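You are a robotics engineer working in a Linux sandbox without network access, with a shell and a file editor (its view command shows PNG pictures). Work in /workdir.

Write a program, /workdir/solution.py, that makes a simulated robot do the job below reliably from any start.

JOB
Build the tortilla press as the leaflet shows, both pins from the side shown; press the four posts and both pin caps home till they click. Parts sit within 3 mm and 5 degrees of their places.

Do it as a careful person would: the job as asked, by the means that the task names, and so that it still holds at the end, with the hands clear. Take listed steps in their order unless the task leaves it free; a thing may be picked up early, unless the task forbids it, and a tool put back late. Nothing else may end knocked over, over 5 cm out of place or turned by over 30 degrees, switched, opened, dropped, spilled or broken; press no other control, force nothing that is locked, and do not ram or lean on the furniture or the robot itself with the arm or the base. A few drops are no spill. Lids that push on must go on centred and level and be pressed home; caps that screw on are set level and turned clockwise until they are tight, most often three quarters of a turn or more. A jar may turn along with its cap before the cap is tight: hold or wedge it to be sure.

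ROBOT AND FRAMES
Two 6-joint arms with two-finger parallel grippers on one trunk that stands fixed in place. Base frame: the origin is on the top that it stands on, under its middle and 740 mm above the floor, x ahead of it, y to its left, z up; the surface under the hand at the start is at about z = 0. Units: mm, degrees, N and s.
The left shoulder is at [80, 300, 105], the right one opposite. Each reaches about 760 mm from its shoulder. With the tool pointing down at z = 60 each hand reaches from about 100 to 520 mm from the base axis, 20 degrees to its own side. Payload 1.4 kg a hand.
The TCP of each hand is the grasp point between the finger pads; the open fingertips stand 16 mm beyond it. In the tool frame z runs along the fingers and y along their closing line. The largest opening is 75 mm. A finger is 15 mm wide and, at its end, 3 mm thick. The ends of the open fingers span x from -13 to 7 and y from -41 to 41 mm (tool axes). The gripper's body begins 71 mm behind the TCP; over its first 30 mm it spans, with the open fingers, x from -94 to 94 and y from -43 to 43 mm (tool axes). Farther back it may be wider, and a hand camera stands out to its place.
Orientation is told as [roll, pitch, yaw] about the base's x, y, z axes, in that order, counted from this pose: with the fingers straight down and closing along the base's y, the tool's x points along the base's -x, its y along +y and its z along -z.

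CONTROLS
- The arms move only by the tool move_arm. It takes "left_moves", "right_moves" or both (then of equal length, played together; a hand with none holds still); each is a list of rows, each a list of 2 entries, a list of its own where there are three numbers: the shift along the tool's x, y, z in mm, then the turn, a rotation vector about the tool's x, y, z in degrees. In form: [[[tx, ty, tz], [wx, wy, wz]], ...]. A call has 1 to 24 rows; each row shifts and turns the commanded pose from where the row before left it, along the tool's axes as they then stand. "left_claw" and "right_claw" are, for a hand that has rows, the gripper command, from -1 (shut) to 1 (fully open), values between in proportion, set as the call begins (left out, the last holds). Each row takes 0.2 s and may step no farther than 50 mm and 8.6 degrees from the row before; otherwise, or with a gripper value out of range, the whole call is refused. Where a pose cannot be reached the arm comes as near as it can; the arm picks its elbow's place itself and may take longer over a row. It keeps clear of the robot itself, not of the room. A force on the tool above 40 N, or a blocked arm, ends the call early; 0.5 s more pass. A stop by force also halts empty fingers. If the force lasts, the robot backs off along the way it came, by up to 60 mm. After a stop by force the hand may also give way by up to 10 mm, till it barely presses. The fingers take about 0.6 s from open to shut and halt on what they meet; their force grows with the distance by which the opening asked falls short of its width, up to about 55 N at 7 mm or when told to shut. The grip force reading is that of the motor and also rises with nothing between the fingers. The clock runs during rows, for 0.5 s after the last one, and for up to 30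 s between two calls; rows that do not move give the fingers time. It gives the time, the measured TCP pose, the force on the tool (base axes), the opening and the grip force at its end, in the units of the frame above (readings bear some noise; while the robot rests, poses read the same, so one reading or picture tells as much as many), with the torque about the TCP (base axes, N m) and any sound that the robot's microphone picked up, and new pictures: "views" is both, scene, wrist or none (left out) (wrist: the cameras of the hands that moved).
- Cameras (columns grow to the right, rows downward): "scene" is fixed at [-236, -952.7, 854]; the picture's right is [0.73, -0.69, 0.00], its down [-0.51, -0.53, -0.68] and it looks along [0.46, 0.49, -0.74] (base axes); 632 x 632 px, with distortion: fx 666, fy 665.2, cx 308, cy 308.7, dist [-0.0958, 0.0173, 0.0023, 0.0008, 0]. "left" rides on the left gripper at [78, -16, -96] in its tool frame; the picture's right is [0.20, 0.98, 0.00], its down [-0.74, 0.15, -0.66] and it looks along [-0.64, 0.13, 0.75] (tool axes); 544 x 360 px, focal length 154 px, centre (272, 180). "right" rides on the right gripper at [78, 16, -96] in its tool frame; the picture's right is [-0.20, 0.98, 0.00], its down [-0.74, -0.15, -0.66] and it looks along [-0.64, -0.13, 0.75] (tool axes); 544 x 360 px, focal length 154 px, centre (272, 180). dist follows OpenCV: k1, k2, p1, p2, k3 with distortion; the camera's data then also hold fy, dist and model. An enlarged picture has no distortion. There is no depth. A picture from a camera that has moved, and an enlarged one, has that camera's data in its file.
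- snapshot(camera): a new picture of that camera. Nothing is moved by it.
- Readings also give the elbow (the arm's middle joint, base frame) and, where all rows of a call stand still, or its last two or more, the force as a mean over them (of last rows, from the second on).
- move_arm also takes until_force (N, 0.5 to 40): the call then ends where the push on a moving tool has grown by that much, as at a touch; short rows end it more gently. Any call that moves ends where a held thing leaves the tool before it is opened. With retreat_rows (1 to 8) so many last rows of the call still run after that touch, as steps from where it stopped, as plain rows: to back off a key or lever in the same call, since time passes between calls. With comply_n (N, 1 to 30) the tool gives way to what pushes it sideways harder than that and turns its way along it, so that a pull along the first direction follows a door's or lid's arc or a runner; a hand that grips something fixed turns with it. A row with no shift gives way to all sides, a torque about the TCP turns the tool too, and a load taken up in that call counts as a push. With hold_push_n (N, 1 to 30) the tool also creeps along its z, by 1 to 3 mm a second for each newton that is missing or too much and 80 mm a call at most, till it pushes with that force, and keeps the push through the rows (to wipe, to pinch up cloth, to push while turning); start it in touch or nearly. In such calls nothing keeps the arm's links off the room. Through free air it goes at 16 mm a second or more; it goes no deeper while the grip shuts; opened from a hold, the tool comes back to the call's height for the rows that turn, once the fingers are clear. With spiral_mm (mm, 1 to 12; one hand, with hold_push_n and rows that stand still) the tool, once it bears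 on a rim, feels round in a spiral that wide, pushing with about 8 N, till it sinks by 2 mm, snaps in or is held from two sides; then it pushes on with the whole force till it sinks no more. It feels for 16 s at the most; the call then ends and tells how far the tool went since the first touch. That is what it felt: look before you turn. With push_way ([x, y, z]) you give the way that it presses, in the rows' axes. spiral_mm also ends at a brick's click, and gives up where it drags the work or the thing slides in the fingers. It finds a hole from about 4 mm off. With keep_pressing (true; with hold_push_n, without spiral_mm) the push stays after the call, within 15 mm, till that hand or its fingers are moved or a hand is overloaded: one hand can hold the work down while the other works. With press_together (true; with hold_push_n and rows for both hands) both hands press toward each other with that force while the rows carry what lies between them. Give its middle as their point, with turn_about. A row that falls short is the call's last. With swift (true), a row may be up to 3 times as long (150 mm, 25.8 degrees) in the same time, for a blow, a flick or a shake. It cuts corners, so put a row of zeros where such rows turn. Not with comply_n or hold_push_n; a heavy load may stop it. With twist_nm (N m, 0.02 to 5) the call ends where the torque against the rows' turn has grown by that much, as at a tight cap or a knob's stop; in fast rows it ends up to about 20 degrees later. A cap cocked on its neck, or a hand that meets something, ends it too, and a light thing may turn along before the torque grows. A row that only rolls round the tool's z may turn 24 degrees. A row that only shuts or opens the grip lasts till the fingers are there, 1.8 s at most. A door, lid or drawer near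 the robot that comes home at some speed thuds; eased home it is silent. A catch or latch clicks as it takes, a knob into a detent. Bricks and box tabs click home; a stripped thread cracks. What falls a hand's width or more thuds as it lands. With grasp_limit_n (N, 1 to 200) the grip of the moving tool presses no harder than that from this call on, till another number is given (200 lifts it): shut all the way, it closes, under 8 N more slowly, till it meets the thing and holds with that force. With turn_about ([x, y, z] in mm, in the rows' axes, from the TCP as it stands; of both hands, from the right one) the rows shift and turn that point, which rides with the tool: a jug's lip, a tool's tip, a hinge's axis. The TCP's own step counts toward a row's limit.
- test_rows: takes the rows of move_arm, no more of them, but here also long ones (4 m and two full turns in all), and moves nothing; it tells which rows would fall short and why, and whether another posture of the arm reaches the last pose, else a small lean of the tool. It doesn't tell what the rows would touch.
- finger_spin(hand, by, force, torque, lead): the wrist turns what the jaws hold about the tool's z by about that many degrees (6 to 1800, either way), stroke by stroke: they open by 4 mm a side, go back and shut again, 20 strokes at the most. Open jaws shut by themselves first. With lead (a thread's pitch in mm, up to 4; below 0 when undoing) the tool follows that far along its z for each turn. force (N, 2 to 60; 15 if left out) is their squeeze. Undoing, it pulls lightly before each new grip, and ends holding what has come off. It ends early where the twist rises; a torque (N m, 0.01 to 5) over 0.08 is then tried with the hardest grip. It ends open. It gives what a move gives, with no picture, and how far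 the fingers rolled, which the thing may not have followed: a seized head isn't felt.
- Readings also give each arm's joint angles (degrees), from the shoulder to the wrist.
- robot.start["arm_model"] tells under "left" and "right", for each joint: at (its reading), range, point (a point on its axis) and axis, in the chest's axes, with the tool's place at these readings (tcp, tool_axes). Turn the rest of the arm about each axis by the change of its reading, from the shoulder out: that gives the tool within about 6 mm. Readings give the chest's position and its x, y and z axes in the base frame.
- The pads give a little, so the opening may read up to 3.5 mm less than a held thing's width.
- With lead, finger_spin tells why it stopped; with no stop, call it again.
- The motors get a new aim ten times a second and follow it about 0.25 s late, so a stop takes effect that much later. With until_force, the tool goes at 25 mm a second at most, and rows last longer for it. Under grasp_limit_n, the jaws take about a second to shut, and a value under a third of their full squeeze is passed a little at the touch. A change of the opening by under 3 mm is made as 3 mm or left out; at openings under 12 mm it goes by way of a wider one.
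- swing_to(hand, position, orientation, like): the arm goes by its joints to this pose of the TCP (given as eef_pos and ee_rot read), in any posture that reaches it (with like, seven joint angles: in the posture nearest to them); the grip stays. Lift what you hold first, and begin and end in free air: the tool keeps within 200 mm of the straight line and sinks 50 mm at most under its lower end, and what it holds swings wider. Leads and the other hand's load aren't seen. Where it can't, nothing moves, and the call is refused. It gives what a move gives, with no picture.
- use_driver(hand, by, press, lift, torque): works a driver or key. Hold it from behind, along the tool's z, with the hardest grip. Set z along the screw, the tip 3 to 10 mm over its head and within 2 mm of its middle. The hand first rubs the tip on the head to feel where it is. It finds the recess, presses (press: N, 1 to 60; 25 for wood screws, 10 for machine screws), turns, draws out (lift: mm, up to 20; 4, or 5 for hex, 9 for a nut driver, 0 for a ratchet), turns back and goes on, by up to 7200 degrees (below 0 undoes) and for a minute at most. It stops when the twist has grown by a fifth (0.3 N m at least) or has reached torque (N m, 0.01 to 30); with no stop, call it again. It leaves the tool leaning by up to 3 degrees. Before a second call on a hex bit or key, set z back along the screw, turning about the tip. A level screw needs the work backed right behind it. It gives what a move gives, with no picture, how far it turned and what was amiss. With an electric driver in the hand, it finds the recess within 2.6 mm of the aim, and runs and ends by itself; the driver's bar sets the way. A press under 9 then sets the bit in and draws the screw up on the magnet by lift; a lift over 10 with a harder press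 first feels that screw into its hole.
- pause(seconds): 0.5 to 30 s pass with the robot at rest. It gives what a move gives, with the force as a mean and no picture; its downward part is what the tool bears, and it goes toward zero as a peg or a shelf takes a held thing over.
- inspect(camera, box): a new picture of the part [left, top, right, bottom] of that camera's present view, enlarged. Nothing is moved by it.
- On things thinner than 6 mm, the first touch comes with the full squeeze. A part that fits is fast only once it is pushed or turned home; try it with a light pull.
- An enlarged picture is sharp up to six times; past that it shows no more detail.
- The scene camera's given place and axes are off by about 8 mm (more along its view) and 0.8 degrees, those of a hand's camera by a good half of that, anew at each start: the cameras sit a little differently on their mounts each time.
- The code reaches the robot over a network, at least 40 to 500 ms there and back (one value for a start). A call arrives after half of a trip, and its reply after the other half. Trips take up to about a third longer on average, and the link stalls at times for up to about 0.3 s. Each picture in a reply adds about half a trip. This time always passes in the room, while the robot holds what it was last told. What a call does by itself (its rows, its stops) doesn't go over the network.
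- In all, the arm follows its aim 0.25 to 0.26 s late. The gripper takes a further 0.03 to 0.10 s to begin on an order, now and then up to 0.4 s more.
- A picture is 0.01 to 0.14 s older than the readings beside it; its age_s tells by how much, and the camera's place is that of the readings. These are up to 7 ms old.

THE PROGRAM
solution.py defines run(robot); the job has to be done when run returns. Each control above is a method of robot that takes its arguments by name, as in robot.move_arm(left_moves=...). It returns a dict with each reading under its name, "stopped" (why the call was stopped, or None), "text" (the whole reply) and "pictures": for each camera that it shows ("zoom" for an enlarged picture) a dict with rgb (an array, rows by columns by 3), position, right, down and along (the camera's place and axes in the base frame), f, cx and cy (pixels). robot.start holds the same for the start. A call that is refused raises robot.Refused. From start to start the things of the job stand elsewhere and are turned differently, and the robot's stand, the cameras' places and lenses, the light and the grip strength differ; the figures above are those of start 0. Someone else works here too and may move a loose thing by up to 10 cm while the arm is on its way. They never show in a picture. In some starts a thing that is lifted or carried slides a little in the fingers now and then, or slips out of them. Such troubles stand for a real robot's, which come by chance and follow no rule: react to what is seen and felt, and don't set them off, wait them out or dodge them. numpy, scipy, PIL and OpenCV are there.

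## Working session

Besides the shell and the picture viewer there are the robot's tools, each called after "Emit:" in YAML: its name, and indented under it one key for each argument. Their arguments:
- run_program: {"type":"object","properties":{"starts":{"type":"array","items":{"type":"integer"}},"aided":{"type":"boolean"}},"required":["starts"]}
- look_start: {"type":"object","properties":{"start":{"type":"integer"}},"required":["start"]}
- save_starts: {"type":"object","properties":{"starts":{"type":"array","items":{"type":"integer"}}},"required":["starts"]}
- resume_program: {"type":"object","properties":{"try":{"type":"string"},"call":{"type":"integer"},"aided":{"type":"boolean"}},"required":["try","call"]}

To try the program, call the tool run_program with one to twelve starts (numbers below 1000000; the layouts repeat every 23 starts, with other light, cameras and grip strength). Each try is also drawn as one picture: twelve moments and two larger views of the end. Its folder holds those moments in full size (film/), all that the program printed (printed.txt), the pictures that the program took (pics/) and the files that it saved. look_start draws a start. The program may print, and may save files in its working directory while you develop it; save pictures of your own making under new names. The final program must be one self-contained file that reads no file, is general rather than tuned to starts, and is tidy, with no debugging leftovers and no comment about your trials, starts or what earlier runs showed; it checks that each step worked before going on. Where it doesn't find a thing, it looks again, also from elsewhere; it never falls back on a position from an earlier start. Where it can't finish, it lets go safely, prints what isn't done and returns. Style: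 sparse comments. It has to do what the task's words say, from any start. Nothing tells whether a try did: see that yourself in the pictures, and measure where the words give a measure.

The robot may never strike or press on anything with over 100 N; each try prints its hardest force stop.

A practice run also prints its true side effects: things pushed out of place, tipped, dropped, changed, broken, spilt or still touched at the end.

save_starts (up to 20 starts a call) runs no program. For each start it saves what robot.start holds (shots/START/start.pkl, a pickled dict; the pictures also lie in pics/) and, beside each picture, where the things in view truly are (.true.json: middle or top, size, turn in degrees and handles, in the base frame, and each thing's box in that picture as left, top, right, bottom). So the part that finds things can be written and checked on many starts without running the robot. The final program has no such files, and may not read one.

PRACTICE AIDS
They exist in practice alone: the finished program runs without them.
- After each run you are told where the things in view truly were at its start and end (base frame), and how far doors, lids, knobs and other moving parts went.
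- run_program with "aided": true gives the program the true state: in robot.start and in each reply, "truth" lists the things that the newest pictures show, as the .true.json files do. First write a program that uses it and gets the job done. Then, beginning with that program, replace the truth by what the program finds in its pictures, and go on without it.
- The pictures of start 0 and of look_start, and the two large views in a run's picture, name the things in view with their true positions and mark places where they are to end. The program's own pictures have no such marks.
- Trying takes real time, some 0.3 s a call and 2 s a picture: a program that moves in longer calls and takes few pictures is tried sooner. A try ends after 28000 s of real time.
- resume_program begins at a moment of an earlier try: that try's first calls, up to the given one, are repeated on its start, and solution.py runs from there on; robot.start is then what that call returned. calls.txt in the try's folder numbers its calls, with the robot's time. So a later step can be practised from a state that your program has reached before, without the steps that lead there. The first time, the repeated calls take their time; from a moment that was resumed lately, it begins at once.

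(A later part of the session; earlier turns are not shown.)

```bash
cd /workdir; cp dev/final_060.py solution.py; cmp solution.py runs/061_start225/solution.py && echo restored
```

```text
restored
```

```bash
cd /workdir && cmp solution.py dev/final_060.py && echo same && wc -l solution.py && python3 -m py_compile solution.py && echo compiles && grep -nE "open\(|pickle|np\.load|imread|imwrite|truth|\.save\(" solution.py; grep -nE "^(import|from) " solution.py; grep -n "#" solution.py | head -80; ls -t | head -20
```

```text
same
2556 solution.py
compiles
7:import re
8:from collections import Counter, namedtuple
9:from copy import copy
10:from functools import lru_cache
11:from itertools import product
13:import cv2
14:import numpy as np
15:from scipy.spatial import ConvexHull
16:from scipy.spatial.transform import Rotation
239:# Every part has the axes that it has in the built press: x from the red marks to the hinge, z up.
577:    # Outlines may all look a little too wide or too narrow, which must not be taken for distance.
1289:# A spot is a dark place that tells a part's ends apart: its point, two lighter points beside it, and its normal.
1404:            # 1: the right colour, 0: hidden, -1: another colour
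1622:        # The wooden things are much alike, so the best sightings among them are taken first.
__pycache__
solution.py
runs
dev
src
shots
pics
start0
```

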